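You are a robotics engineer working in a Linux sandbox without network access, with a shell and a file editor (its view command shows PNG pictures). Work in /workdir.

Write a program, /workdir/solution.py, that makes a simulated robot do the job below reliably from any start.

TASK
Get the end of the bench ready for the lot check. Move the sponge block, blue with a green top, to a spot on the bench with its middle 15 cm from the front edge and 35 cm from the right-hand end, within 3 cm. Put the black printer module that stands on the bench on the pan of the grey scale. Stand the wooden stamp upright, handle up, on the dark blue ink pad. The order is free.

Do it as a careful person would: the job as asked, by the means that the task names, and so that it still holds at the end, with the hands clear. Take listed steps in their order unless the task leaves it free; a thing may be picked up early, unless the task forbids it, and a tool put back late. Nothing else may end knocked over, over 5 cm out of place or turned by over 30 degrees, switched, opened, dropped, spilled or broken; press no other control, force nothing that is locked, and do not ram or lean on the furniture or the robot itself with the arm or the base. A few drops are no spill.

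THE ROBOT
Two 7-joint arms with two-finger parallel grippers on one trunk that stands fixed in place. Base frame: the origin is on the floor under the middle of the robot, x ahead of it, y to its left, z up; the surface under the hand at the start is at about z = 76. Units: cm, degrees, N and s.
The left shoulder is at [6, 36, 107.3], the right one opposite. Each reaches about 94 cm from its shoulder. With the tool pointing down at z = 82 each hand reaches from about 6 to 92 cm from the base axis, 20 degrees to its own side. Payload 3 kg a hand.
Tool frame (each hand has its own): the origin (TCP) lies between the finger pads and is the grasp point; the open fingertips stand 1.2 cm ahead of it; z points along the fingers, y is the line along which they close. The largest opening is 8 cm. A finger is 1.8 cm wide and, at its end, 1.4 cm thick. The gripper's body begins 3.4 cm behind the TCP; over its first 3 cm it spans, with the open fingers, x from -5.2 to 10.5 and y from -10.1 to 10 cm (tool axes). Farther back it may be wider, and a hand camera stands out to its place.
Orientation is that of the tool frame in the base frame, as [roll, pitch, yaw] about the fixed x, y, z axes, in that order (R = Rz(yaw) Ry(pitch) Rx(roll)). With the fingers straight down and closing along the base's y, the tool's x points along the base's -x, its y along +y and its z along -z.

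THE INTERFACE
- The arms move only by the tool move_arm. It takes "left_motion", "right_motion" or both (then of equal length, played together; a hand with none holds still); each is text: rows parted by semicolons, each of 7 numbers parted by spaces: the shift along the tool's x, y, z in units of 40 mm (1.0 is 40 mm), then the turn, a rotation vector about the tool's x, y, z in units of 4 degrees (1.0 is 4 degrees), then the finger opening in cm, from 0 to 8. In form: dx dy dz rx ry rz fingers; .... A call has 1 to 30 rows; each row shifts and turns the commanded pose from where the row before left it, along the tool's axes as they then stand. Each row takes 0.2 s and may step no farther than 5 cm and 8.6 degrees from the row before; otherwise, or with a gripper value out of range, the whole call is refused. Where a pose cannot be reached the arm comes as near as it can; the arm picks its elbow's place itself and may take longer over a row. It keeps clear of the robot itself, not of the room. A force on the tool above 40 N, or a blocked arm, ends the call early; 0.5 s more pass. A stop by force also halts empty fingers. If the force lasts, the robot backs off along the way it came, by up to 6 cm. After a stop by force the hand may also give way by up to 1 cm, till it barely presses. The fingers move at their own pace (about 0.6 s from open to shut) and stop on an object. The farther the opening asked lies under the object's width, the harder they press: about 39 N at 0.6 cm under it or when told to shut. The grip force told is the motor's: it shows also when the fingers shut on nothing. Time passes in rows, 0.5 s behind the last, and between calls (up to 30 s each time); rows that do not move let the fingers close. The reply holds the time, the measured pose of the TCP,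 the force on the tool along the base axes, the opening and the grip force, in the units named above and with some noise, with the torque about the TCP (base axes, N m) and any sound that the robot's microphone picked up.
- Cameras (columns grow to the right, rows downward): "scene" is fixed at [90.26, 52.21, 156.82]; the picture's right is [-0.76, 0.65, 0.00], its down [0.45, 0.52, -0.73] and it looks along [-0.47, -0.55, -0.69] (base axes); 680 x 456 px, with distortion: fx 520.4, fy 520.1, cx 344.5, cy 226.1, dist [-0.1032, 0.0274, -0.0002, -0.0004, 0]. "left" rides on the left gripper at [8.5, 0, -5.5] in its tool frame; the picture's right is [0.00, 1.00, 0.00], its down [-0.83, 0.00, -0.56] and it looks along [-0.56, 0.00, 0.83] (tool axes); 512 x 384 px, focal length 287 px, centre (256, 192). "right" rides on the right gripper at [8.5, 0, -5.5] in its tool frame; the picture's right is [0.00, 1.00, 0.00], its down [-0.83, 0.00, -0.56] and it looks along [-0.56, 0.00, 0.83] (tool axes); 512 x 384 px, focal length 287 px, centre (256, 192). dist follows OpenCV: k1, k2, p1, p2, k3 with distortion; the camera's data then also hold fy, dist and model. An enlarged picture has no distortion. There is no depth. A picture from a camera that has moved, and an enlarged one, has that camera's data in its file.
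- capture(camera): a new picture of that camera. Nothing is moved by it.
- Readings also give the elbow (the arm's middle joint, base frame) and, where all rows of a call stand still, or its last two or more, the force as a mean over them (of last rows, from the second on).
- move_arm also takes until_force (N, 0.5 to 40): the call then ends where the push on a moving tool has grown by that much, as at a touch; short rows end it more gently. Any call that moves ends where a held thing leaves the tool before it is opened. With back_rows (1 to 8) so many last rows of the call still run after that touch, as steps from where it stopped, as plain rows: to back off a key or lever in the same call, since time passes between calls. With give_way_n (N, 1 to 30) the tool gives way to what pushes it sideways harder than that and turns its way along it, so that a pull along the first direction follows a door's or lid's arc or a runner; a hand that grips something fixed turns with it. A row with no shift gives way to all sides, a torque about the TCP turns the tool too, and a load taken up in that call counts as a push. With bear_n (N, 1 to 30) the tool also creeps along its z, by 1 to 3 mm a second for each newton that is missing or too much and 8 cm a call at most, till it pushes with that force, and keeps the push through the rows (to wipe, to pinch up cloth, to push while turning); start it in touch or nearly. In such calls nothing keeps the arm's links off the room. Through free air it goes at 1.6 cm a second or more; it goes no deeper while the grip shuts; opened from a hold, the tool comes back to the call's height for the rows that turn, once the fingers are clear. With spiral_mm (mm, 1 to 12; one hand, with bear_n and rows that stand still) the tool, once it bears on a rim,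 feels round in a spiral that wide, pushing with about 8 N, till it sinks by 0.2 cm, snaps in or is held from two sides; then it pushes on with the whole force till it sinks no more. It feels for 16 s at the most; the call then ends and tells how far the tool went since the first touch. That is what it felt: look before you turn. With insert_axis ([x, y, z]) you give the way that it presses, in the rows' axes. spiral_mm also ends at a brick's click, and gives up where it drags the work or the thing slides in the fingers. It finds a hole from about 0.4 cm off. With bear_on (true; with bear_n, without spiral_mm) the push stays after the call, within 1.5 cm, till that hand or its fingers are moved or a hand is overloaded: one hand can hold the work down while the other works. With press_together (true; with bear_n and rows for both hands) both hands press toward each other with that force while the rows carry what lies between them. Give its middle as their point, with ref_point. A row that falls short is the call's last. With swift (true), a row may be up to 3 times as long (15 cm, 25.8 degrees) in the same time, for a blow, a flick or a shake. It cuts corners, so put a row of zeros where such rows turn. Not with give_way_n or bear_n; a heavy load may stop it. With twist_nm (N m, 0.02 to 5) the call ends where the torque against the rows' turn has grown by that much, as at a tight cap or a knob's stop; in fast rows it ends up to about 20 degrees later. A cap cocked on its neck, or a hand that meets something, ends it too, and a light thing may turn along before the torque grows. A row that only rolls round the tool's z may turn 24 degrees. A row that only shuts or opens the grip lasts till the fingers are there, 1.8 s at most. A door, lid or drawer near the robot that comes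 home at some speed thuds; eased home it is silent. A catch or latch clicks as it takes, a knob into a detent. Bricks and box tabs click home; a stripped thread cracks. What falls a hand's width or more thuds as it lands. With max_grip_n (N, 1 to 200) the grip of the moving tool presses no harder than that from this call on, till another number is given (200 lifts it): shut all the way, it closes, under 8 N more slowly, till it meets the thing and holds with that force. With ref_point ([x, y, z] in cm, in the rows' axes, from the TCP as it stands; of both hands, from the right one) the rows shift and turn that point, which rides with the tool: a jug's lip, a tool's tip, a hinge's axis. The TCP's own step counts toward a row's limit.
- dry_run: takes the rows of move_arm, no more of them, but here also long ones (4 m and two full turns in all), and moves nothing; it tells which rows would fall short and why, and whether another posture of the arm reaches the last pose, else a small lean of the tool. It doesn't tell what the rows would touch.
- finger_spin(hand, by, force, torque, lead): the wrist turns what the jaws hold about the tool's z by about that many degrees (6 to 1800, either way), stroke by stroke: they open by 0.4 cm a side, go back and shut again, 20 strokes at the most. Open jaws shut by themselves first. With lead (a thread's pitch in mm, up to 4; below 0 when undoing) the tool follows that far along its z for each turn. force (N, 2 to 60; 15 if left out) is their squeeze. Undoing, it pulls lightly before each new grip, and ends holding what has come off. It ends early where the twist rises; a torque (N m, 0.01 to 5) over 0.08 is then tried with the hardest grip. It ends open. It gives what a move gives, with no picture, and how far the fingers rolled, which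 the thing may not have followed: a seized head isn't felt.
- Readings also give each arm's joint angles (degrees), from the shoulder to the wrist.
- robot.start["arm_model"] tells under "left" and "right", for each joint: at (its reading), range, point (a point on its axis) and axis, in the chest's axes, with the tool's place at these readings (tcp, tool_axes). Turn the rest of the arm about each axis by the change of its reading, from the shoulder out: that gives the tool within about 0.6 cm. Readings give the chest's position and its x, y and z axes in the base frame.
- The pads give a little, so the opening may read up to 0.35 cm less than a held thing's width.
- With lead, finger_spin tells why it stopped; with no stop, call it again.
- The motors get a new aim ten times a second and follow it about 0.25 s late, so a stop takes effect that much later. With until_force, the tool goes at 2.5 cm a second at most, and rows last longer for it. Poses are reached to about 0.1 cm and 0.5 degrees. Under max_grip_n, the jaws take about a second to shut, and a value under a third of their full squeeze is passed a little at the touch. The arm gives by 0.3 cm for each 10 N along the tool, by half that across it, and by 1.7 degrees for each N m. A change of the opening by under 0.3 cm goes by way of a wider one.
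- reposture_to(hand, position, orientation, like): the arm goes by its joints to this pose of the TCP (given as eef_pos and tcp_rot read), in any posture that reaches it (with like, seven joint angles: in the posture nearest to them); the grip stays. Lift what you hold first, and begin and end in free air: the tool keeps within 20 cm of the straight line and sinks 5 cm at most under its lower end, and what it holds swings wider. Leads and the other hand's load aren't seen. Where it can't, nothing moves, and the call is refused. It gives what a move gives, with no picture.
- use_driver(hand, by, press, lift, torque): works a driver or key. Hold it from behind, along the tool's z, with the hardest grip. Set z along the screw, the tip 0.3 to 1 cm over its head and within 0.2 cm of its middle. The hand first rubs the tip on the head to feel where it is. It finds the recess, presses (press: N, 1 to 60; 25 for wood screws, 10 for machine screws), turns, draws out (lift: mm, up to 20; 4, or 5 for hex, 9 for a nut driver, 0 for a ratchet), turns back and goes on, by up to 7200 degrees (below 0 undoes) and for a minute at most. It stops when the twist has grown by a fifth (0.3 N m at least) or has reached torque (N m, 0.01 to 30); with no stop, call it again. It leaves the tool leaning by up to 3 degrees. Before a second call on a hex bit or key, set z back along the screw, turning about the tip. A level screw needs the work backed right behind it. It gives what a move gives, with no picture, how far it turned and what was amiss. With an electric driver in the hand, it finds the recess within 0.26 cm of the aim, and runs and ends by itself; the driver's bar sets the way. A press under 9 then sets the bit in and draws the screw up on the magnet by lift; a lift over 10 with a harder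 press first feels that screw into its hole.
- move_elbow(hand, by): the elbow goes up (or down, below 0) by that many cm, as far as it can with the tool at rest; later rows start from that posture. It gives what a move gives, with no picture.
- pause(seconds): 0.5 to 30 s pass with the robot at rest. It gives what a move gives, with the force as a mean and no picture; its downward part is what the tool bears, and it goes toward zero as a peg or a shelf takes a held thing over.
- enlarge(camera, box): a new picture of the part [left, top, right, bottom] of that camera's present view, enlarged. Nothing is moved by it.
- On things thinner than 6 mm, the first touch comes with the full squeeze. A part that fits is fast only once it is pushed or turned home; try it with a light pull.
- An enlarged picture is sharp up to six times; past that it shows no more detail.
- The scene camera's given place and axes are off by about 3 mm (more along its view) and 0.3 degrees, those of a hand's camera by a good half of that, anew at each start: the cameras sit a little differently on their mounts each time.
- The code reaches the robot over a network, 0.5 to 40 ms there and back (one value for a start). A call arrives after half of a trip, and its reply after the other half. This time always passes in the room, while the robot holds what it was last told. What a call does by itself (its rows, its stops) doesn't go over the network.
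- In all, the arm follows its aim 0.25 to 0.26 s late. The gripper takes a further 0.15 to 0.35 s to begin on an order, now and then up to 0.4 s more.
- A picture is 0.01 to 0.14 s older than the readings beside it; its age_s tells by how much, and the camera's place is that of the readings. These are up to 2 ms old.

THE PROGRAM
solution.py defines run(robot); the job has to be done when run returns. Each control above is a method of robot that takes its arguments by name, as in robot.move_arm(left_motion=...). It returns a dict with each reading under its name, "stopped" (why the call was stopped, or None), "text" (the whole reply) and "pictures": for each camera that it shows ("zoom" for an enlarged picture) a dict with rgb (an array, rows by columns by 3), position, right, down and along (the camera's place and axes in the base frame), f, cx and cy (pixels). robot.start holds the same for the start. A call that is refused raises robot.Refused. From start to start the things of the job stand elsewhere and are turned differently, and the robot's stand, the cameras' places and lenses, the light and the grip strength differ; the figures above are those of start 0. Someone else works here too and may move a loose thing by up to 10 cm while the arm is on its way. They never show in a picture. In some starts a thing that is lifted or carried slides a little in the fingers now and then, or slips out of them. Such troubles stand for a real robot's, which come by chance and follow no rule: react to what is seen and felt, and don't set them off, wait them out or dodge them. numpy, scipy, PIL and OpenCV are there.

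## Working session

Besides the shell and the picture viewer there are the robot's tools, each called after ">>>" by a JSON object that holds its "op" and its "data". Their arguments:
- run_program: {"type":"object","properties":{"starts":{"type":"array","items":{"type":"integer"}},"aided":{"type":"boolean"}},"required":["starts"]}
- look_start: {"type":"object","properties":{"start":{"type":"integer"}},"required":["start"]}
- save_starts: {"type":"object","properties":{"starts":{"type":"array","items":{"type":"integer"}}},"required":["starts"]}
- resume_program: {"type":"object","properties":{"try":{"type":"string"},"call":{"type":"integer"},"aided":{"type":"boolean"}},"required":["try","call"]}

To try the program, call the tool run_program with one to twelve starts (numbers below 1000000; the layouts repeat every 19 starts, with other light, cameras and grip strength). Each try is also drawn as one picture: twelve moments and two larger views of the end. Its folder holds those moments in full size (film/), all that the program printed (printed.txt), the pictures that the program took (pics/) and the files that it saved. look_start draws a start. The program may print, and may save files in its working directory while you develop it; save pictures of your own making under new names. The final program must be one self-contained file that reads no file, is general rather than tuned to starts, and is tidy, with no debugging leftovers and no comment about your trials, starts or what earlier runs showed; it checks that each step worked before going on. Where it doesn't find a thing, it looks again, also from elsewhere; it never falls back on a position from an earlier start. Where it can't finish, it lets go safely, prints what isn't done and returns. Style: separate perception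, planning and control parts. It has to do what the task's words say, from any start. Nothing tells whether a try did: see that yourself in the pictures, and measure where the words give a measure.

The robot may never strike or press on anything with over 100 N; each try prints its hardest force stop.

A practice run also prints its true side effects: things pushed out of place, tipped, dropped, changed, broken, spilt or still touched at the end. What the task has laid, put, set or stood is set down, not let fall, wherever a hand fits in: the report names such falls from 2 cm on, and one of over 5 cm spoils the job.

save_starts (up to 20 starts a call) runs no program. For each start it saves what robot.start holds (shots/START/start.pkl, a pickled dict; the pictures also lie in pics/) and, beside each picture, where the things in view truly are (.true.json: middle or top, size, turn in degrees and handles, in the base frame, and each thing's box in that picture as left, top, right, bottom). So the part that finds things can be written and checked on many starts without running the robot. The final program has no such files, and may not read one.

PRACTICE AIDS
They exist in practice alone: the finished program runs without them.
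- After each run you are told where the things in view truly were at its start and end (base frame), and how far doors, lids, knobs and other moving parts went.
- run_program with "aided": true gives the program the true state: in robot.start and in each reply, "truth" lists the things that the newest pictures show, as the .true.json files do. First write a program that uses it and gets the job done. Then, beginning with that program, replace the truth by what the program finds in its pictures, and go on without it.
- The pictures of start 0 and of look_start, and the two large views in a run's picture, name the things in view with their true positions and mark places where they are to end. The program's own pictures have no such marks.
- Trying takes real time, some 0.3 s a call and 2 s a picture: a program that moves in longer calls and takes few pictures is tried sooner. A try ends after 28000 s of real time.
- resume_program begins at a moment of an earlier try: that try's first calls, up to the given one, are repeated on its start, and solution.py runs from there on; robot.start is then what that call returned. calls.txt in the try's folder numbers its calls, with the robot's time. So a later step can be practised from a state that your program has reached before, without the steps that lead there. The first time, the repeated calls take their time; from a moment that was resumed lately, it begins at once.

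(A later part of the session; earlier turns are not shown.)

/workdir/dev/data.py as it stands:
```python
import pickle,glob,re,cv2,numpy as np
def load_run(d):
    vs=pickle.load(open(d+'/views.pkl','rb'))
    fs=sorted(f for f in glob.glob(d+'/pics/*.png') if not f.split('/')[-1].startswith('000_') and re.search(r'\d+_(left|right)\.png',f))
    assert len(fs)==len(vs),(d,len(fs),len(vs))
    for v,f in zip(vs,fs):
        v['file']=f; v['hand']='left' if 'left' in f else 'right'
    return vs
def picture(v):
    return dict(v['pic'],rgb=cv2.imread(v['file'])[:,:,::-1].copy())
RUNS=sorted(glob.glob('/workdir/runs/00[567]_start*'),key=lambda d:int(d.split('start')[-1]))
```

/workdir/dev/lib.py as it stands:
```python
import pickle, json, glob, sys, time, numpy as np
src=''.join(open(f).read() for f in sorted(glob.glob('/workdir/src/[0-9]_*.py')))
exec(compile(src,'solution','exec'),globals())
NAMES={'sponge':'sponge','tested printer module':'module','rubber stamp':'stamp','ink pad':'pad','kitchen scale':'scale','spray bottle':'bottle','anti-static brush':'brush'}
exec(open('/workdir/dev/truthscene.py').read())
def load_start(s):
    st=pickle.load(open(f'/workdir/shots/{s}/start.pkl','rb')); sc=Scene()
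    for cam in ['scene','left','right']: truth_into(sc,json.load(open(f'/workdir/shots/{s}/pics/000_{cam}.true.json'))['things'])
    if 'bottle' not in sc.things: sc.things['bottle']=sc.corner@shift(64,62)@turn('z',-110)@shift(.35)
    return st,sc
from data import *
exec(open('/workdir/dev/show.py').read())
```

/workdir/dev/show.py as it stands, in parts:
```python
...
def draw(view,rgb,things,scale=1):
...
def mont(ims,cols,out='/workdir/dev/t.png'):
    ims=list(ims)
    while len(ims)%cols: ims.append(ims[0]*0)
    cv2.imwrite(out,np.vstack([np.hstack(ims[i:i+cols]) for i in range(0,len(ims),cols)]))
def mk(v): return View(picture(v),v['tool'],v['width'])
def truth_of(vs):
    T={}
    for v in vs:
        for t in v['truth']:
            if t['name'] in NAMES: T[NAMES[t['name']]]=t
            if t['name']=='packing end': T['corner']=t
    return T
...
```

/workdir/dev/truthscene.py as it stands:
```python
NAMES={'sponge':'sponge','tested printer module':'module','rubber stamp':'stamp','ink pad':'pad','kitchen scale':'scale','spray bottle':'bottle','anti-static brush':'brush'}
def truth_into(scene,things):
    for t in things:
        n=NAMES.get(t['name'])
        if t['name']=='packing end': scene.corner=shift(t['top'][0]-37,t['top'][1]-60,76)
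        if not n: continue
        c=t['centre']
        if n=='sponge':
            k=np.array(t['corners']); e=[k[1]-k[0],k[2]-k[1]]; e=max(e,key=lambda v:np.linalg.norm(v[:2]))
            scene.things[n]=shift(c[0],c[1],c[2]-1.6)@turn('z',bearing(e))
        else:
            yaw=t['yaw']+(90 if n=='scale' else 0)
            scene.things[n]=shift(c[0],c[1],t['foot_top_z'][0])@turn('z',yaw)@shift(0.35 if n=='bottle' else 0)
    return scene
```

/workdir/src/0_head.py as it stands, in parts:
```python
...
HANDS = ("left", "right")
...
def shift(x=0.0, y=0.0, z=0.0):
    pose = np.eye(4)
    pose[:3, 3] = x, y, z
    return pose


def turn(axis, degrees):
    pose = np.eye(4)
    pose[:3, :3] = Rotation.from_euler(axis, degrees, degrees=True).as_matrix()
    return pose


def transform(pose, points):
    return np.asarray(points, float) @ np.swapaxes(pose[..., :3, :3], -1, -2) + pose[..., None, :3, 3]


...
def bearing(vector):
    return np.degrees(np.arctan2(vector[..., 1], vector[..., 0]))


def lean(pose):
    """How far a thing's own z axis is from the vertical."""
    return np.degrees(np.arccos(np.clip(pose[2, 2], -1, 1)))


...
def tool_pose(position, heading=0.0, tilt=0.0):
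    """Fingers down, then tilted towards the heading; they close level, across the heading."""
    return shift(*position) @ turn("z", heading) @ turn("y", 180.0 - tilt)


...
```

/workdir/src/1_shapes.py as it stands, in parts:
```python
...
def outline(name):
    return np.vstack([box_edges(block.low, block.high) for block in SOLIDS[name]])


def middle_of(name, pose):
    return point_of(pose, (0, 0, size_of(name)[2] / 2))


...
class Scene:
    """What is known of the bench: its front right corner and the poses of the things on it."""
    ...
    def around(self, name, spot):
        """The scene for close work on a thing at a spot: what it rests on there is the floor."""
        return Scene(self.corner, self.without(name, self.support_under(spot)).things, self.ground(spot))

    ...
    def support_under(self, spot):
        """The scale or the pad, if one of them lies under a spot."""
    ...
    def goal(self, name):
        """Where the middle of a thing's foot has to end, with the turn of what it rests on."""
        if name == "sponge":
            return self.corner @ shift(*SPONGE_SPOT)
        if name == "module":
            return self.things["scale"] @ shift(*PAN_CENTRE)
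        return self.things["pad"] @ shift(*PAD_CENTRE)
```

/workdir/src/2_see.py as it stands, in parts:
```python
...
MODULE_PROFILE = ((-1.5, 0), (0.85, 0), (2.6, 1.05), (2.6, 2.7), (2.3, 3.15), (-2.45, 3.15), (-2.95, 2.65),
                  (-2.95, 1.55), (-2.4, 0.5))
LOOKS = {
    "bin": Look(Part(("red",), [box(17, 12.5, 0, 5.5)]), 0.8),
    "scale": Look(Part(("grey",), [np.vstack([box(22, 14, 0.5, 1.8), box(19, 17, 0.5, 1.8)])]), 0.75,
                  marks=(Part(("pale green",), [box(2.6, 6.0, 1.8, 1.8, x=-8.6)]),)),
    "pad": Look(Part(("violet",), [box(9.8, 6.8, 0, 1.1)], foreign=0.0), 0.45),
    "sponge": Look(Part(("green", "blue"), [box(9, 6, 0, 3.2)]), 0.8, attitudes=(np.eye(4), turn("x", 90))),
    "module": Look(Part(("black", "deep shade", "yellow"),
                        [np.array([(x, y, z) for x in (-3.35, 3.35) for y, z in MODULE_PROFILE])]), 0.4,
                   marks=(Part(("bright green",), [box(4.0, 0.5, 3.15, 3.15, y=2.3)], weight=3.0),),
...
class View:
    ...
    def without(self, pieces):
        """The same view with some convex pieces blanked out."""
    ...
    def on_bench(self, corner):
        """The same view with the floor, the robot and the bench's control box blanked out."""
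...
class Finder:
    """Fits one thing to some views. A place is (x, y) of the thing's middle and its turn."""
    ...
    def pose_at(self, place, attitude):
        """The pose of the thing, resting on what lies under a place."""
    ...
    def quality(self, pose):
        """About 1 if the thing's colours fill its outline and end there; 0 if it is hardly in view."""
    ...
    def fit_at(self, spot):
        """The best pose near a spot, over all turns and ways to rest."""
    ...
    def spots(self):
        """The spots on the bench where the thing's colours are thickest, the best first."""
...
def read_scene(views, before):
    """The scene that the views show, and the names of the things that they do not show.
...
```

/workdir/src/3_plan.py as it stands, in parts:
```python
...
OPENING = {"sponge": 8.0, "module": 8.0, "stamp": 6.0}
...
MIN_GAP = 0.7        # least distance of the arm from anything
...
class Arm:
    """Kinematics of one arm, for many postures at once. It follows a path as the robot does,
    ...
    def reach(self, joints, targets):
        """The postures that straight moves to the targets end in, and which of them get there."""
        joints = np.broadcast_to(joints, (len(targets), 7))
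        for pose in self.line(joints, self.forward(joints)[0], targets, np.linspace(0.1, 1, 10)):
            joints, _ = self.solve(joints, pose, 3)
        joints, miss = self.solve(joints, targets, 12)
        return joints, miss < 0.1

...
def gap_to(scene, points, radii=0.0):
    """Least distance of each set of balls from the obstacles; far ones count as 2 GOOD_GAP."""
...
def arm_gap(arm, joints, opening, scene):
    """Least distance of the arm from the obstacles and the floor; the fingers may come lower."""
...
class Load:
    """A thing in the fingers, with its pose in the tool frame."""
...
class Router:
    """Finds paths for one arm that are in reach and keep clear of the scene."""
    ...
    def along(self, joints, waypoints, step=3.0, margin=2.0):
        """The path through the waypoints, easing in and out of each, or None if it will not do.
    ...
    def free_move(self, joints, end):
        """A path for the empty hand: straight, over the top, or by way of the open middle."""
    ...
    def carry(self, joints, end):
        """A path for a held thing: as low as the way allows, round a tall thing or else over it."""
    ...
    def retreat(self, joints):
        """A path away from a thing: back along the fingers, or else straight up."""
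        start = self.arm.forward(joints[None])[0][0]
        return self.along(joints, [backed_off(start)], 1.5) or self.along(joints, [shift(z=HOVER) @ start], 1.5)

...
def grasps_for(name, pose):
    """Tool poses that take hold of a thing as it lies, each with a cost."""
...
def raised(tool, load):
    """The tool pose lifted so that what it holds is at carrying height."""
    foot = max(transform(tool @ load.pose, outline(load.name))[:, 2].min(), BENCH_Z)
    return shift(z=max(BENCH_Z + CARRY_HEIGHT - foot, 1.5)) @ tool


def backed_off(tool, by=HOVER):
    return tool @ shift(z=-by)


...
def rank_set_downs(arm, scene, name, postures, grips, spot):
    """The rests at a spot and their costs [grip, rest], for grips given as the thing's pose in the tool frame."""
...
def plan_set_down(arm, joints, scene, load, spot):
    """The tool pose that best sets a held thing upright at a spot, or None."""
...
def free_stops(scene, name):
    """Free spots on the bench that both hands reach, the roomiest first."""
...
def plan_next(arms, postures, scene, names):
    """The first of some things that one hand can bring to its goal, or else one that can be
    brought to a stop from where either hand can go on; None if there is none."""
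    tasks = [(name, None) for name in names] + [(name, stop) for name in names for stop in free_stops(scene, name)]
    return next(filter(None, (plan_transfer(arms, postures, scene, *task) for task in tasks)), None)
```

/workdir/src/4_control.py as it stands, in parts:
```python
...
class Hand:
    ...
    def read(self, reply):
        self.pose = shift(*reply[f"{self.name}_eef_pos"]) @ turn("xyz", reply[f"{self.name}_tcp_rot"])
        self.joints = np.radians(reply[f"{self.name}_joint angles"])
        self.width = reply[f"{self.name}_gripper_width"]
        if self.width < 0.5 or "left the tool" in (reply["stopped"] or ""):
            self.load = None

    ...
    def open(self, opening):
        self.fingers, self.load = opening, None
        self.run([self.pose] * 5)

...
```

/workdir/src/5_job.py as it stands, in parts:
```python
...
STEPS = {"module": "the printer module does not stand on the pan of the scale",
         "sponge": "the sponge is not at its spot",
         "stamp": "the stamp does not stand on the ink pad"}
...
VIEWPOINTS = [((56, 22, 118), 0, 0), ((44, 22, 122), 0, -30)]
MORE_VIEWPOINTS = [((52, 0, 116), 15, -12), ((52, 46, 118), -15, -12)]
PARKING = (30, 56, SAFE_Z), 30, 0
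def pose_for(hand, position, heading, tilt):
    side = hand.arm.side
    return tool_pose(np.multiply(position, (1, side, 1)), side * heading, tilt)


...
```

```bash
cd /workdir; cat > dev/t1.py <<'EOF'
import sys; sys.path.insert(0,'dev')
from lib import *
vs=load_run(sys.argv[1]); a=int(sys.argv[2]) if len(sys.argv)>2 else 0
views=[mk(v) for v in vs[a:a+4]]
sc,un=read_scene(views,Scene()); print(un, sc.corner is not None and sc.corner[:3,3])
for v in vs[a:a+8]:
    print(v['n'],v['hand'],{NAMES[t['name']]:t['centre'][:2] for t in v['truth'] or [] if t['name'] in NAMES})
if sc.corner is not None:
  vb=[v.on_bench(sc.corner) for v in views]
  for n in LOOKS:
    f=Finder(vb,sc,n); print(n,[(np.round(s).tolist(),round(f.quality(f.fit_at(s)),2)) for s in f.spots()[:3]])
mont([draw(w,picture(v)['rgb'],sc.things) for v,w in zip(vs[a:a+4],views)],2)
EOF
OMP_NUM_THREADS=1 python dev/t1.py runs/010_start2
```

```text
{'module'} [ 27.75   -40.0625  76.    ]
5 left {'sponge': [55.0, 19.0], 'module': [42.2, 27.0], 'stamp': [84.0, 1.1], 'pad': [54.9, -3.1]}
7 left {'sponge': [55.0, 19.0], 'module': [42.2, 27.0], 'stamp': [84.0, 1.1], 'pad': [54.9, -3.1]}
10 right {'sponge': [55.0, 19.0], 'module': [42.2, 27.0], 'stamp': [84.0, 1.1], 'pad': [54.9, -3.1], 'scale': [67.0, -25.0]}
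12 right {'sponge': [55.0, 19.0], 'module': [42.2, 27.0], 'stamp': [84.0, 1.1], 'pad': [54.9, -3.1]}
15 left {'sponge': [55.0, 19.0], 'module': [42.2, 27.0], 'stamp': [84.0, 1.1], 'pad': [54.9, -3.1]}
17 left {'sponge': [55.0, 19.0], 'module': [42.2, 27.0], 'stamp': [84.0, 1.1], 'pad': [54.9, -3.1]}
20 right {'sponge': [55.0, 19.0], 'module': [42.2, 27.0], 'stamp': [84.0, 1.1], 'pad': [54.9, -3.1]}
22 right {'sponge': [55.0, 19.0], 'module': [42.2, 27.0], 'stamp': [84.0, 1.1], 'pad': [54.9, -3.1]}
bin [([64.0, 63.0], np.float32(1.1))]
scale [([67.0, -25.0], np.float32(1.19)), ([72.0, 8.0], np.float32(-0.15)), ([55.0, 69.0], 0.0)]
pad [([55.0, -3.0], np.float32(1.87))]
sponge [([55.0, 19.0], np.float32(1.05)), ([56.0, -5.0], np.float32(0.18)), ([101.0, -27.0], np.float32(-0.01))]
module [([42.0, 27.0], np.float32(0.49)), ([79.0, 42.0], np.float32(-0.88)), ([94.0, -21.0], np.float32(-0.87))]
stamp [([84.0, 1.0], np.float32(1.08))]
brush [([81.0, 42.0], np.float32(1.08)), ([40.0, 28.0], np.float32(0.22)), ([96.0, -17.0], np.float32(0.38))]
bottle [([91.0, 21.0], np.float32(1.02)), ([62.0, 13.0], np.float32(-0.28)), ([61.0, -5.0], np.float32(-0.47))]
```

View /workdir/dev/t.png

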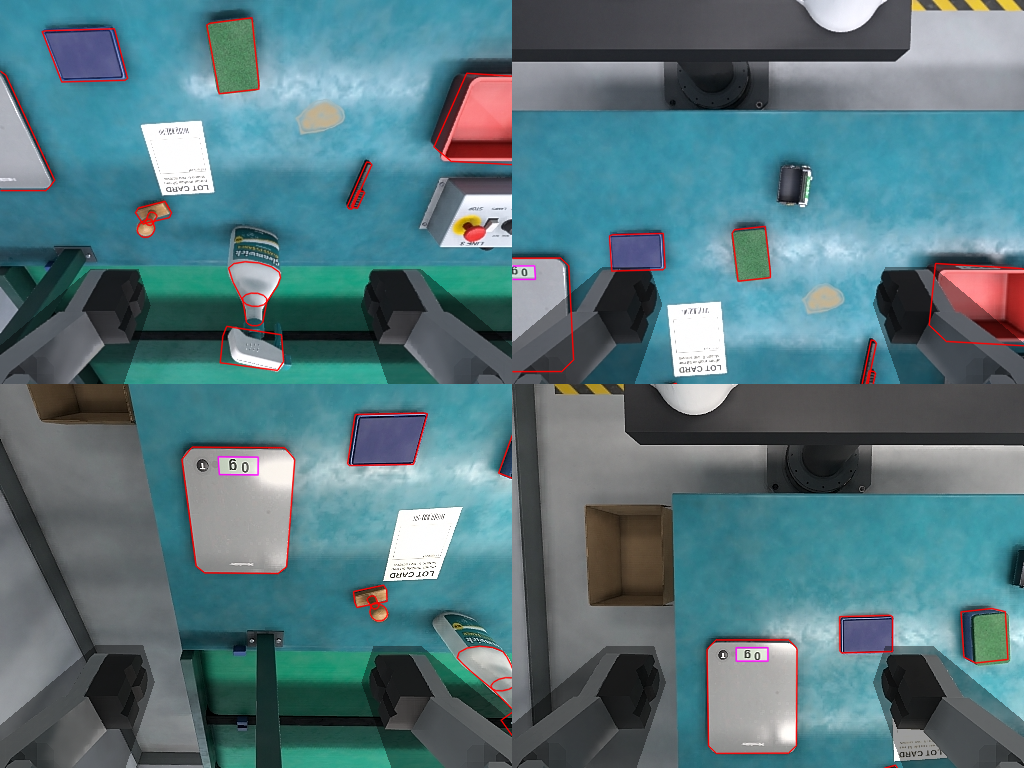

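```bash
cd /workdir; cat dev/tfalse.py; cat > dev/tq.py <<'EOF'
import sys; sys.path.insert(0,'dev')
from lib import *
from multiprocessing import Pool
np.set_printoptions(suppress=True,linewidth=200,precision=2)
def surveys(vs):
    out=[];cur=[]
    for v in vs:
        if v['tool'][2,3]>115.5 and v['width']>7.5: cur.append(v)
        else: cur=[]
        if len(cur)==4: out.append(cur); cur=[]
    return out
def one(d):
    R=[]
    for g in surveys(load_run(d))[:2]:
        T=truth_of(g)
        if not T: continue
        views=[mk(v) for v in g]; sc,un=read_scene(views,Scene())
        vb=[v.on_bench(sc.corner) for v in views]
        for n in ('module','sponge','stamp','pad','scale','bottle'):
            if n not in T: continue
            f=Finder(vb,sc,n); good=bad=-1
            for s in f.spots()[:5]:
                p=f.fit_at(s); q=f.quality(p)
                if np.linalg.norm((middle_of(n,p)-T[n]['centre'])[:2])<4: good=max(good,q)
                else: bad=max(bad,q)
            R.append((n,good,bad,d))
    return R
if __name__=='__main__':
    ds=RUNS+sorted(glob.glob('runs/009_*')+glob.glob('runs/010_*'))
    R=sum(Pool(2).map(one,ds),[])
    for n in ('module','sponge','stamp','pad','scale','bottle'):
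        a=np.array([r[1:3] for r in R if r[0]==n],float); print(n,len(a),'true',np.sort(a[:,0])[:5],np.median(a[:,0]).round(2),'false',np.sort(a[:,1])[-5:])
EOF
OMP_NUM_THREADS=1 python dev/tq.py
```

```text
import sys; sys.path.insert(0,'dev')
from lib import *
cv2.setNumThreads(1)
def one(d):
    vs=load_run(d); idx=[i for i,v in enumerate(vs) if v['where']=='survey'][::4]; out=[]
    for i in idx[0],idx[-1]:
        g=vs[i:i+4]; sc=Scene(); [truth_into(sc,v['truth']) for v in vs[:i+4]]
        sc.things['bottle']=sc.corner@shift(64,62)@turn('z',-110)@shift(.35); sc.things['brush']=sc.corner@shift(49.9,82.3)@turn('z',-10); sc.things['bin']=sc.corner@shift(35.5,101)@turn('z',90)
        views=[mk(v).on_bench(sc.corner) for v in g]; done=[]
        for n in LOOKS:
            f=Finder(views,sc,n); good=(-1,-1); bad=(-1,None)
            for k,s in enumerate(f.spots()):
                p=f.fit_at(s); q=f.quality(p)
                if distance(p,sc.things[n])<4: good=max(good,(q,k))
                elif q>bad[0]: bad=(q,(p[:2,3]-sc.corner[:2,3]).round())
            out.append((d.split('/')[-1],i,n,good,bad)); done.append(n)
    return out
if __name__=='__main__':
    from multiprocessing import Pool
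    R=sum(Pool(2).map(one,sys.argv[1:] or RUNS),[])
    for n in LOOKS:
        rs=[r for r in R if r[2]==n]
        print(n,'true',[(r[0][4:],r[1],round(float(r[3][0]),2)) for r in sorted(rs,key=lambda r:r[3][0])[:4]],'rank',max(r[3][1] for r in rs))
        print('     false',[(r[0][4:],r[1],round(float(r[4][0]),2),r[4][1]) for r in sorted(rs,key=lambda r:-r[4][0])[:4]])multiprocessing.pool.RemoteTraceback: 
"""
Traceback (most recent call last):
  File "/workdir/dev/tq.py", line 18, in one
    vb=[v.on_bench(sc.corner) for v in views]
        ~~~~~~~~~~^^^^^^^^^^^
  File "solution", line 362, in on_bench
  File "solution", line 49, in transform
TypeError: 'NoneType' object is not subscriptable
"""

The above exception was the direct cause of the following exception:

Traceback (most recent call last):
  File "/workdir/dev/tq.py", line 30, in <module>
    R=sum(Pool(2).map(one,ds),[])
          ~~~~~~~~~~~^^^^^^^^
TypeError: 'NoneType' object is not subscriptable
```

```bash
cd /workdir; sed -i "s/        vb=\[v.on_bench(sc.corner) for v in views\]/        if sc.corner is None: print('no corner',d,[v['n'] for v in g]); continue\n&/" dev/tq.py; OMP_NUM_THREADS=1 python dev/tq.py
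```

```text
no corner runs/010_start2 [15, 17, 20, 22]
module 47 true [0.49 0.74 0.78 0.86 0.86] 1.08 false [-0.47 -0.35 -0.05 -0.03  0.04]
sponge 47 true [0.97 0.99 1.01 1.01 1.01] 1.07 false [0.28 0.3  0.31 0.31 0.33]
stamp 47 true [0.93 0.94 0.95 0.97 0.99] 1.11 false [-1.   -1.   -1.   -1.   -0.44]
pad 47 true [1.68 1.69 1.72 1.74 1.77] 1.86 false [-1.  -1.  -1.  -1.  -0.1]
scale 47 true [0.95 0.98 1.   1.02 1.02] 1.2 false [0.25 0.31 0.31 0.32 0.32]
bottle 16 true [0.91 0.92 0.92 0.93 0.93] 0.95 false [-0.01  0.    0.06  0.14  0.16]
```

```bash
cd /workdir; python - <<'EOF'
def sub(path, old, new):
    s=open(path).read(); assert old in s,(path,old); open(path,'w').write(s.replace(old,new,1))
sub('src/2_see.py','for y, z in MODULE_PROFILE])]), 0.4,','for y, z in MODULE_PROFILE])]), 0.28,')
sub('src/5_job.py','MORE_VIEWPOINTS = [((52, 0, 116), 15, -12), ((52, 46, 118), -15, -12)]','MORE_VIEWPOINTS = [((56, 0, 116), 15, -8), ((42, 44, 120), -15, -25)]')
EOF
cat > dev/tmc.py <<'EOF'
import sys; sys.path.insert(0,'/workdir/dev')
from lib import *
from multiprocessing import Pool
class H: pass
def free(sc,n,p,m=0.8):
    q=(np.linalg.inv(sc.corner)@p)[:2,3]
    return gap_to(sc.without(n),transform(p,outline(n))[None])[0]>m and 5<q[0]<70 and q[1]>5
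def make(seed):
    rng=np.random.default_rng(seed); s=seed%19; st,sc=load_start(s)
    sc.things['bin']=sc.corner@shift(35.5,101)@turn('z',90); sc.things.setdefault('brush',sc.corner@shift(49.9,82.3)@turn('z',-10))
    kind=['move','move','lying','rocked'][seed//19%4]
    for _ in range(200):
        if kind=='move':
            n=rng.choice(['module','sponge','stamp','pad']); a=rng.uniform(0,7); r=rng.uniform(4,10)
            p=shift(r*np.cos(a),r*np.sin(a))@sc.things[n]@turn('z',rng.uniform(-30,30))
        else:
            n='stamp' if kind=='lying' else 'module'; t=rng.uniform(0,1)
            spot=(sc.things[n][:2,3]*(1-t)+t*sc.goal(n)[:2,3])+rng.normal(0,2 if kind=='lying' else 1,2)
            f=Finder([],sc,n); p=f.pose_at(np.r_[spot,rng.uniform(0,360)],LOOKS[n].attitudes[rng.integers(1,3)])
            if sc.support_under(spot):
                if all(sc.support_under(q) for q in transform(p,outline(n))) and gap_to(sc.around(n,spot),transform(p,outline(n))[None])[0]>.5: break
                continue
        if free(sc,n,p): break
    sc.things[n]=p
    return st,sc,kind,str(n)
def one(seed):
    st,sc,kind,what=make(seed); arms={h:Arm(st,h) for h in HANDS}; notes=[]
    where=(np.linalg.inv(sc.corner)@sc.things[what])[:2,3].round().tolist()
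    post={h:a.reach(np.radians(st[f'{h}_joint angles']),tool_pose((30,a.side*56,115),a.side*30)[None])[0][0] for h,a in arms.items()}
    todo=list(STEPS) if kind=='move' else [what]; T=0
    for _ in range(7):
        if not todo: break
        t=time.time(); p=plan_next(arms,post,sc,todo); T=max(T,time.time()-t)
        if not p: notes.append('NOPLAN %s'%todo); break
        n=p.name; g=p.grasp; a=arms[p.hand]; load=Load(n,np.linalg.inv(g)@sc.things[n]); h=H(); h.arm=a
        path=Router(a,sc,OPENING[n]).free_move(post[p.hand],backed_off(g)); near=Router(a,sc.around(n,g[:3,3]),OPENING[n])
        if not Router(a,sc,8).free_move(path.joints,pose_for(h,*VIEWPOINTS[0])): notes.append('noback1 '+n)
        path=near.along(path.joints,[backed_off(g,5)],1.5); path=path and near.along(path.joints,[backed_off(g,4),g],1.0); path=path and near.along(path.joints,[raised(g,load)],1.0)
        if not path: notes.append('NOPATH '+n); break
        tool=plan_set_down(a,path.joints,sc,load,sc.goal(n) if p.stop is None else p.stop)
        if tool is None: notes.append('NOSET '+n); break
        c=Router(a,sc,OPENING[n],load).carry(path.joints,raised(tool,load))
        hh=transform(np.array(c.poses)@load.pose,outline(n))[...,2].min(axis=1).max()-76
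        if hh>4.9: notes.append('%s h%.1f'%(n,hh))
        sc.things[n]=tool@load.pose; near=Router(a,sc.around(n,tool[:3,3]),OPENING[n])
        path=near.retreat(near.along(c.joints,[tool]).joints)
        if not Router(a,sc,8).free_move(path.joints,pose_for(h,*VIEWPOINTS[0])): notes.append('noback2 '+n)
        if p.stop is None: todo.remove(n)
        else: notes.append('stop '+n)
    else: notes.append('LOOP')
    return seed,kind,what,where,notes,round(T,1)
if __name__=='__main__':
    seeds=range(int(sys.argv[1]),int(sys.argv[2])) if sys.argv[1]!='-' else map(int,sys.argv[2:])
    R=Pool(2).map(one,seeds,1)
    for r in R:
        if r[4]: print(r[0]%19,*r)
    print(len(R),'cases')
EOF
time OMP_NUM_THREADS=1 python dev/tmc.py 0 228
```

```text
5 5 move stamp [64.0, 38.0] ["NOPLAN ['stamp']"] 2.8
12 12 move stamp [68.0, 51.0] ["NOPLAN ['stamp']"] 2.5
13 13 move pad [47.0, 34.0] ['module h6.0'] 1.3
2 21 move sponge [23.0, 52.0] ['module h6.0'] 1.5
6 25 move stamp [60.0, 30.0] ["NOPLAN ['stamp']"] 2.5
13 32 move pad [35.0, 31.0] ['module h6.0'] 1.3
14 33 move sponge [36.0, 59.0] ['module h6.0'] 1.5
0 38 lying stamp [57.0, 35.0] ["NOPLAN ['stamp']"] 0.6
1 39 lying stamp [48.0, 30.0] ["NOPLAN ['stamp']"] 0.2
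2 40 lying stamp [48.0, 42.0] ['stamp h6.1'] 0.4
3 41 lying stamp [59.0, 36.0] ['stamp h7.9'] 0.3
4 42 lying stamp [61.0, 41.0] ['stamp h6.0'] 0.6
5 43 lying stamp [57.0, 39.0] ['stamp h6.0'] 0.5
6 44 lying stamp [48.0, 32.0] ["NOPLAN ['stamp']"] 0.3
7 45 lying stamp [66.0, 35.0] ["NOPLAN ['stamp']"] 0.2
8 46 lying stamp [63.0, 37.0] ['stamp h6.0'] 0.7
9 47 lying stamp [43.0, 40.0] ['stamp h6.0'] 0.9
10 48 lying stamp [53.0, 37.0] ['stamp h6.0'] 0.5
11 49 lying stamp [54.0, 36.0] ['stamp h7.9'] 0.7
12 50 lying stamp [42.0, 41.0] ['stamp h6.1'] 0.4
13 51 lying stamp [57.0, 33.0] ['stamp h6.0'] 0.6
14 52 lying stamp [41.0, 39.0] ['stamp h6.1'] 0.3
15 53 lying stamp [45.0, 35.0] ['stamp h6.1'] 0.4
16 54 lying stamp [62.0, 51.0] ['stamp h6.0'] 0.6
17 55 lying stamp [31.0, 26.0] ['stamp h6.1'] 0.5
18 56 lying stamp [59.0, 41.0] ['stamp h7.9'] 0.4
0 57 rocked module [34.0, 30.0] ['module h6.0'] 0.4
3 60 rocked module [35.0, 39.0] ["NOPLAN ['module']"] 0.1
2 78 move stamp [63.0, 42.0] ["NOPLAN ['stamp']"] 2.6
6 82 move stamp [59.0, 28.0] ["NOPLAN ['stamp']"] 2.4
12 88 move stamp [65.0, 42.0] ["NOPLAN ['stamp']"] 2.4
13 89 move module [21.0, 79.0] ['module h6.0'] 1.3
13 108 move pad [38.0, 41.0] ['module h6.0'] 1.3
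14 109 move stamp [65.0, 38.0] ["NOPLAN ['stamp']"] 2.6
0 114 lying stamp [61.0, 34.0] ['stamp h6.0'] 0.6
1 115 lying stamp [51.0, 33.0] ["NOPLAN ['stamp']"] 0.5
2 116 lying stamp [52.0, 46.0] ['stamp h6.1'] 0.2
3 117 lying stamp [57.0, 39.0] ["NOPLAN ['stamp']"] 0.2
4 118 lying stamp [64.0, 50.0] ["NOPLAN ['stamp']"] 0.2
5 119 lying stamp [63.0, 43.0] ["NOPLAN ['stamp']"] 0.5
6 120 lying stamp [35.0, 36.0] ["NOPLAN ['stamp']"] 1.0
7 121 lying stamp [62.0, 26.0] ["NOPLAN ['stamp']"] 0.2
8 122 lying stamp [42.0, 37.0] ['stamp h6.0'] 0.8
9 123 lying stamp [36.0, 40.0] ['stamp h6.1'] 0.4
10 124 lying stamp [54.0, 30.0] ["NOPLAN ['stamp']"] 0.2
11 125 lying stamp [48.0, 29.0] ['stamp h6.1'] 2.2
12 126 lying stamp [50.0, 39.0] ['stamp h6.1'] 0.3
13 127 lying stamp [52.0, 33.0] ["NOPLAN ['stamp']"] 0.7
14 128 lying stamp [43.0, 34.0] ['stamp h6.1'] 0.4
15 129 lying stamp [39.0, 35.0] ["NOPLAN ['stamp']"] 3.8
16 130 lying stamp [59.0, 39.0] ['stamp h6.0'] 0.6
17 131 lying stamp [32.0, 36.0] ['stamp h6.1'] 0.3
18 132 lying stamp [59.0, 34.0] ['stamp h6.1'] 0.2
17 150 rocked module [12.0, 54.0] ['module h6.0'] 0.6
18 151 rocked module [33.0, 40.0] ["NOPLAN ['module']"] 0.1
13 165 move stamp [55.0, 23.0] ['module h6.0'] 1.5
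16 168 move sponge [54.0, 67.0] ["NOPLAN ['sponge']"] 1.1
2 173 move pad [22.0, 35.0] ['stop sponge', 'stop sponge', 'stop sponge', 'stop sponge', 'stop sponge', 'LOOP'] 1.5
16 187 move sponge [53.0, 62.0] ["NOPLAN ['sponge']"] 1.0
0 190 lying stamp [59.0, 34.0] ['stamp h6.0'] 1.3
1 191 lying stamp [52.0, 30.0] ['stamp h6.1'] 0.3
2 192 lying stamp [37.0, 37.0] ['stamp h6.0'] 0.8
3 193 lying stamp [58.0, 41.0] ["NOPLAN ['stamp']"] 0.7
4 194 lying stamp [55.0, 42.0] ["NOPLAN ['stamp']"] 2.2
5 195 lying stamp [62.0, 39.0] ["NOPLAN ['stamp']"] 0.2
6 196 lying stamp [49.0, 32.0] ["NOPLAN ['stamp']"] 0.2
7 197 lying stamp [68.0, 26.0] ["NOPLAN ['stamp']"] 0.2
8 198 lying stamp [40.0, 34.0] ['stamp h6.0'] 1.0
9 199 lying stamp [32.0, 40.0] ['stamp h6.0'] 0.9
10 200 lying stamp [50.0, 32.0] ['stamp h6.1'] 0.2
11 201 lying stamp [40.0, 37.0] ['stamp h6.0'] 1.0
12 202 lying stamp [54.0, 42.0] ['stamp h6.1'] 0.4
13 203 lying stamp [55.0, 35.0] ["NOPLAN ['stamp']"] 0.6
14 204 lying stamp [39.0, 41.0] ['stop stamp'] 9.7
15 205 lying stamp [42.0, 30.0] ['stamp h6.1'] 0.4
16 206 lying stamp [62.0, 48.0] ['stamp h7.9'] 0.6
17 207 lying stamp [28.0, 30.0] ["NOPLAN ['stamp']"] 0.2
18 208 lying stamp [56.0, 34.0] ["NOPLAN ['stamp']"] 0.2
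8 217 rocked module [40.0, 64.0] ["NOPLAN ['module']"] 0.1
13 222 rocked module [30.0, 53.0] ["NOPLAN ['module']"] 0.1
228 cases
real	3m18.804s
user	6m30.649s
sys	0m3.347s
```

```bash
cd /workdir; cat > dev/t2.py <<'EOF'
import sys; sys.path.insert(0,'/workdir/dev')
from tmc import *
np.set_printoptions(suppress=True,linewidth=200,precision=1)
for seed in map(int,sys.argv[1:]):
    st,sc,kind,n=make(seed); arms={h:Arm(st,h) for h in HANDS}
    post={h:a.reach(np.radians(st[f'{h}_joint angles']),tool_pose((30,a.side*56,115),a.side*30)[None])[0][0] for h,a in arms.items()}
    p=sc.things[n]; print(seed,kind,n,middle_of(n,p),'axis %.0f lean %.0f'%(bearing(p[:3,2]),lean(p)),'pad',sc.things['pad'][:2,3],'corner',sc.corner[:2,3])
    g,c=grasps_for(n,p)
    for h,a in arms.items():
        j,r=a.reach(post[h],g); gap=arm_gap(a,j,OPENING[n],sc.around(n,middle_of(n,p))); ok=r&(gap>MIN_GAP)
        s='  %s reached %d clear %d'%(h,r.sum(),ok.sum())
        if r.any(): s+=' maxgap %.1f'%gap[r].max()
        if ok.any():
            s+=' tilts %s'%sorted({round(180-lean(x)) for x in g[ok]})
            for spot in [sc.goal(n)]+free_stops(sc,n)[:1]:
                rests,m=rank_set_downs(a,sc,n,j[ok],np.linalg.inv(g[ok])@p,spot); s+=' | setdowns %d'%np.isfinite(m).any(axis=1).sum()
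        print(s)
EOF
OMP_NUM_THREADS=1 python dev/t2.py 5 12 25 78 82 88 109 168 187 38 39 44 45 115 117 118 119 120 121 124 127 129 193 194 195 196 203 207 208
```

```text
5 move stamp [91.8 -2.1 79.9] axis 0 lean 0 pad [68.  -7.3] corner [ 28. -40.]
  left reached 0 clear 0
  right reached 0 clear 0
12 move stamp [95.9 11.2 79.9] axis 0 lean 0 pad [59.8 -1.5] corner [ 28. -40.]
  left reached 0 clear 0
  right reached 0 clear 0
25 move stamp [92.6 -5.1 79.9] axis 0 lean 0 pad [61.7 -1.1] corner [ 33. -35.]
  left reached 0 clear 0
  right reached 0 clear 0
78 move stamp [91.1  2.  79.9] axis 0 lean 0 pad [54.9 -3.1] corner [ 28. -40.]
  left reached 0 clear 0
  right reached 0 clear 0
82 move stamp [92.4 -6.7 79.9] axis 0 lean 0 pad [61.7 -1.1] corner [ 33. -35.]
  left reached 0 clear 0
  right reached 0 clear 0
88 move stamp [92.8  1.5 79.9] axis 0 lean 0 pad [59.8 -1.5] corner [ 28. -40.]
  left reached 0 clear 0
  right reached 0 clear 0
109 move stamp [93.1 -2.  79.9] axis 0 lean 0 pad [58.4 -8.5] corner [ 28. -40.]
  left reached 0 clear 0
  right reached 0 clear 0
168 move sponge [72.3 26.8 77.6] axis 0 lean 0 pad [60.3 -8.9] corner [ 18. -40.]
  left reached 12 clear 0 maxgap -2.1
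  right reached 0 clear 0
187 move sponge [70.8 22.1 77.6] axis 0 lean 0 pad [60.3 -8.9] corner [ 18. -40.]
  left reached 12 clear 0 maxgap -1.1
  right reached 3 clear 0 maxgap -1.1
38 lying stamp [ 77.  -18.3  78.3] axis -60 lean 106 pad [81.9 -9.1] corner [ 18. -50.]
  left reached 0 clear 0
  right reached 26 clear 9 maxgap 2.6 tilts [0, 8, 15, 22, 30, 38, 45] | setdowns 0 | setdowns 0
39 lying stamp [ 75.  -11.3  78.3] axis 110 lean 106 pad [ 63.5 -10.2] corner [ 28. -45.]
  left reached 7 clear 0 maxgap 0.6
  right reached 33 clear 0 maxgap 0.7
44 lying stamp [84.4 -4.  78.3] axis -11 lean 106 pad [61.7 -1.1] corner [ 33. -35.]
  left reached 0 clear 0
  right reached 13 clear 2 maxgap 1.6 tilts [30, 38] | setdowns 0 | setdowns 0
45 lying stamp [85.  -8.6 77.5] axis -74 lean 90 pad [74.5 -1.7] corner [ 18. -40.]
  left reached 0 clear 0
  right reached 0 clear 0
115 lying stamp [ 82.7 -13.2  77.5] axis -12 lean 90 pad [ 63.5 -10.2] corner [ 28. -45.]
  left reached 0 clear 0
  right reached 17 clear 9 maxgap 2.5 tilts [8, 15, 22, 30, 38, 45] | setdowns 0 | setdowns 0
117 lying stamp [86.8  2.5 78.3] axis 65 lean 106 pad [73.5 -3.3] corner [ 28. -40.]
  left reached 0 clear 0
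  right reached 0 clear 0
118 lying stamp [78.1  1.  78.3] axis 158 lean 106 pad [ 67.7 -20. ] corner [ 18. -50.]
  left reached 17 clear 0 maxgap -0.3
  right reached 20 clear 0 maxgap -0.3
119 lying stamp [87.2  1.5 78.3] axis -158 lean 106 pad [68.  -7.3] corner [ 28. -40.]
  left reached 10 clear 1 maxgap 1.4 tilts [45] | setdowns 0 | setdowns 0
  right reached 12 clear 3 maxgap 2.3 tilts [30, 38, 45] | setdowns 0 | setdowns 0
120 lying stamp [72.1  0.  78.3] axis -7 lean 106 pad [61.7 -1.1] corner [ 33. -35.]
  left reached 24 clear 13 maxgap 2.6 tilts [0, 8, 15, 22, 30, 38, 45] | setdowns 0 | setdowns 0
  right reached 21 clear 13 maxgap 2.6 tilts [0, 8, 15, 22, 30, 38, 45] | setdowns 0 | setdowns 0
121 lying stamp [ 81.8 -10.9  78.3] axis 63 lean 106 pad [74.5 -1.7] corner [ 18. -40.]
  left reached 0 clear 0
  right reached 8 clear 0 maxgap -0.3
124 lying stamp [82.2 -1.3 78.3] axis 90 lean 106 pad [68.   0.7] corner [ 28. -35.]
  left reached 1 clear 0 maxgap 0.5
  right reached 0 clear 0
127 lying stamp [78.  -8.5 78.3] axis -32 lean 106 pad [61.8 -3.9] corner [ 23. -40.]
  left reached 12 clear 3 maxgap 1.7 tilts [30, 38, 45] | setdowns 0 | setdowns 0
  right reached 21 clear 12 maxgap 2.6 tilts [0, 8, 15, 22, 23, 30, 38, 45] | setdowns 0 | setdowns 0
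129 lying stamp [70.5  0.7 78.3] axis 17 lean 106 pad [58.1  2.8] corner [ 28. -35.]
  left reached 24 clear 15 maxgap 2.6 tilts [0, 8, 15, 23, 30, 38, 45] | setdowns 1 | setdowns 1
  right reached 22 clear 13 maxgap 2.6 tilts [0, 8, 15, 23, 30, 38, 45] | setdowns 0 | setdowns 0
193 lying stamp [83.8  4.2 77.5] axis 121 lean 90 pad [73.5 -3.3] corner [ 28. -40.]
  left reached 7 clear 2 maxgap 1.5 tilts [15, 22] | setdowns 2 | setdowns 2
  right reached 0 clear 0
194 lying stamp [76.9 -6.2 77.5] axis 27 lean 90 pad [ 67.7 -20. ] corner [ 18. -50.]
  left reached 16 clear 5 maxgap 2.3 tilts [23, 30, 38, 45] | setdowns 0 | setdowns 0
  right reached 16 clear 11 maxgap 2.6 tilts [0, 8, 15, 23, 30, 38, 45] | setdowns 1 | setdowns 0
195 lying stamp [87.6  1.7 77.5] axis 128 lean 90 pad [68.  -7.3] corner [ 28. -40.]
  left reached 6 clear 0 maxgap 0.6
  right reached 0 clear 0
196 lying stamp [84.3 -6.1 77.5] axis -55 lean 90 pad [61.7 -1.1] corner [ 33. -35.]
  left reached 0 clear 0
  right reached 0 clear 0
203 lying stamp [81.8 -4.3 78.3] axis 9 lean 106 pad [61.8 -3.9] corner [ 23. -40.]
  left reached 11 clear 2 maxgap 2.3 tilts [38, 45] | setdowns 0 | setdowns 0
  right reached 17 clear 7 maxgap 2.4 tilts [15, 23, 30, 38, 45] | setdowns 0 | setdowns 0
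207 lying stamp [59.2 -8.3 78.3] axis 24 lean 106 pad [57.3  1.8] corner [ 28. -40.]
  left reached 33 clear 0 maxgap 0.2
  right reached 21 clear 0 maxgap 0.2
208 lying stamp [87.5  0.6 78.3] axis 17 lean 106 pad [69.5 -2.3] corner [ 28. -35.]
  left reached 0 clear 0
  right reached 0 clear 0
```

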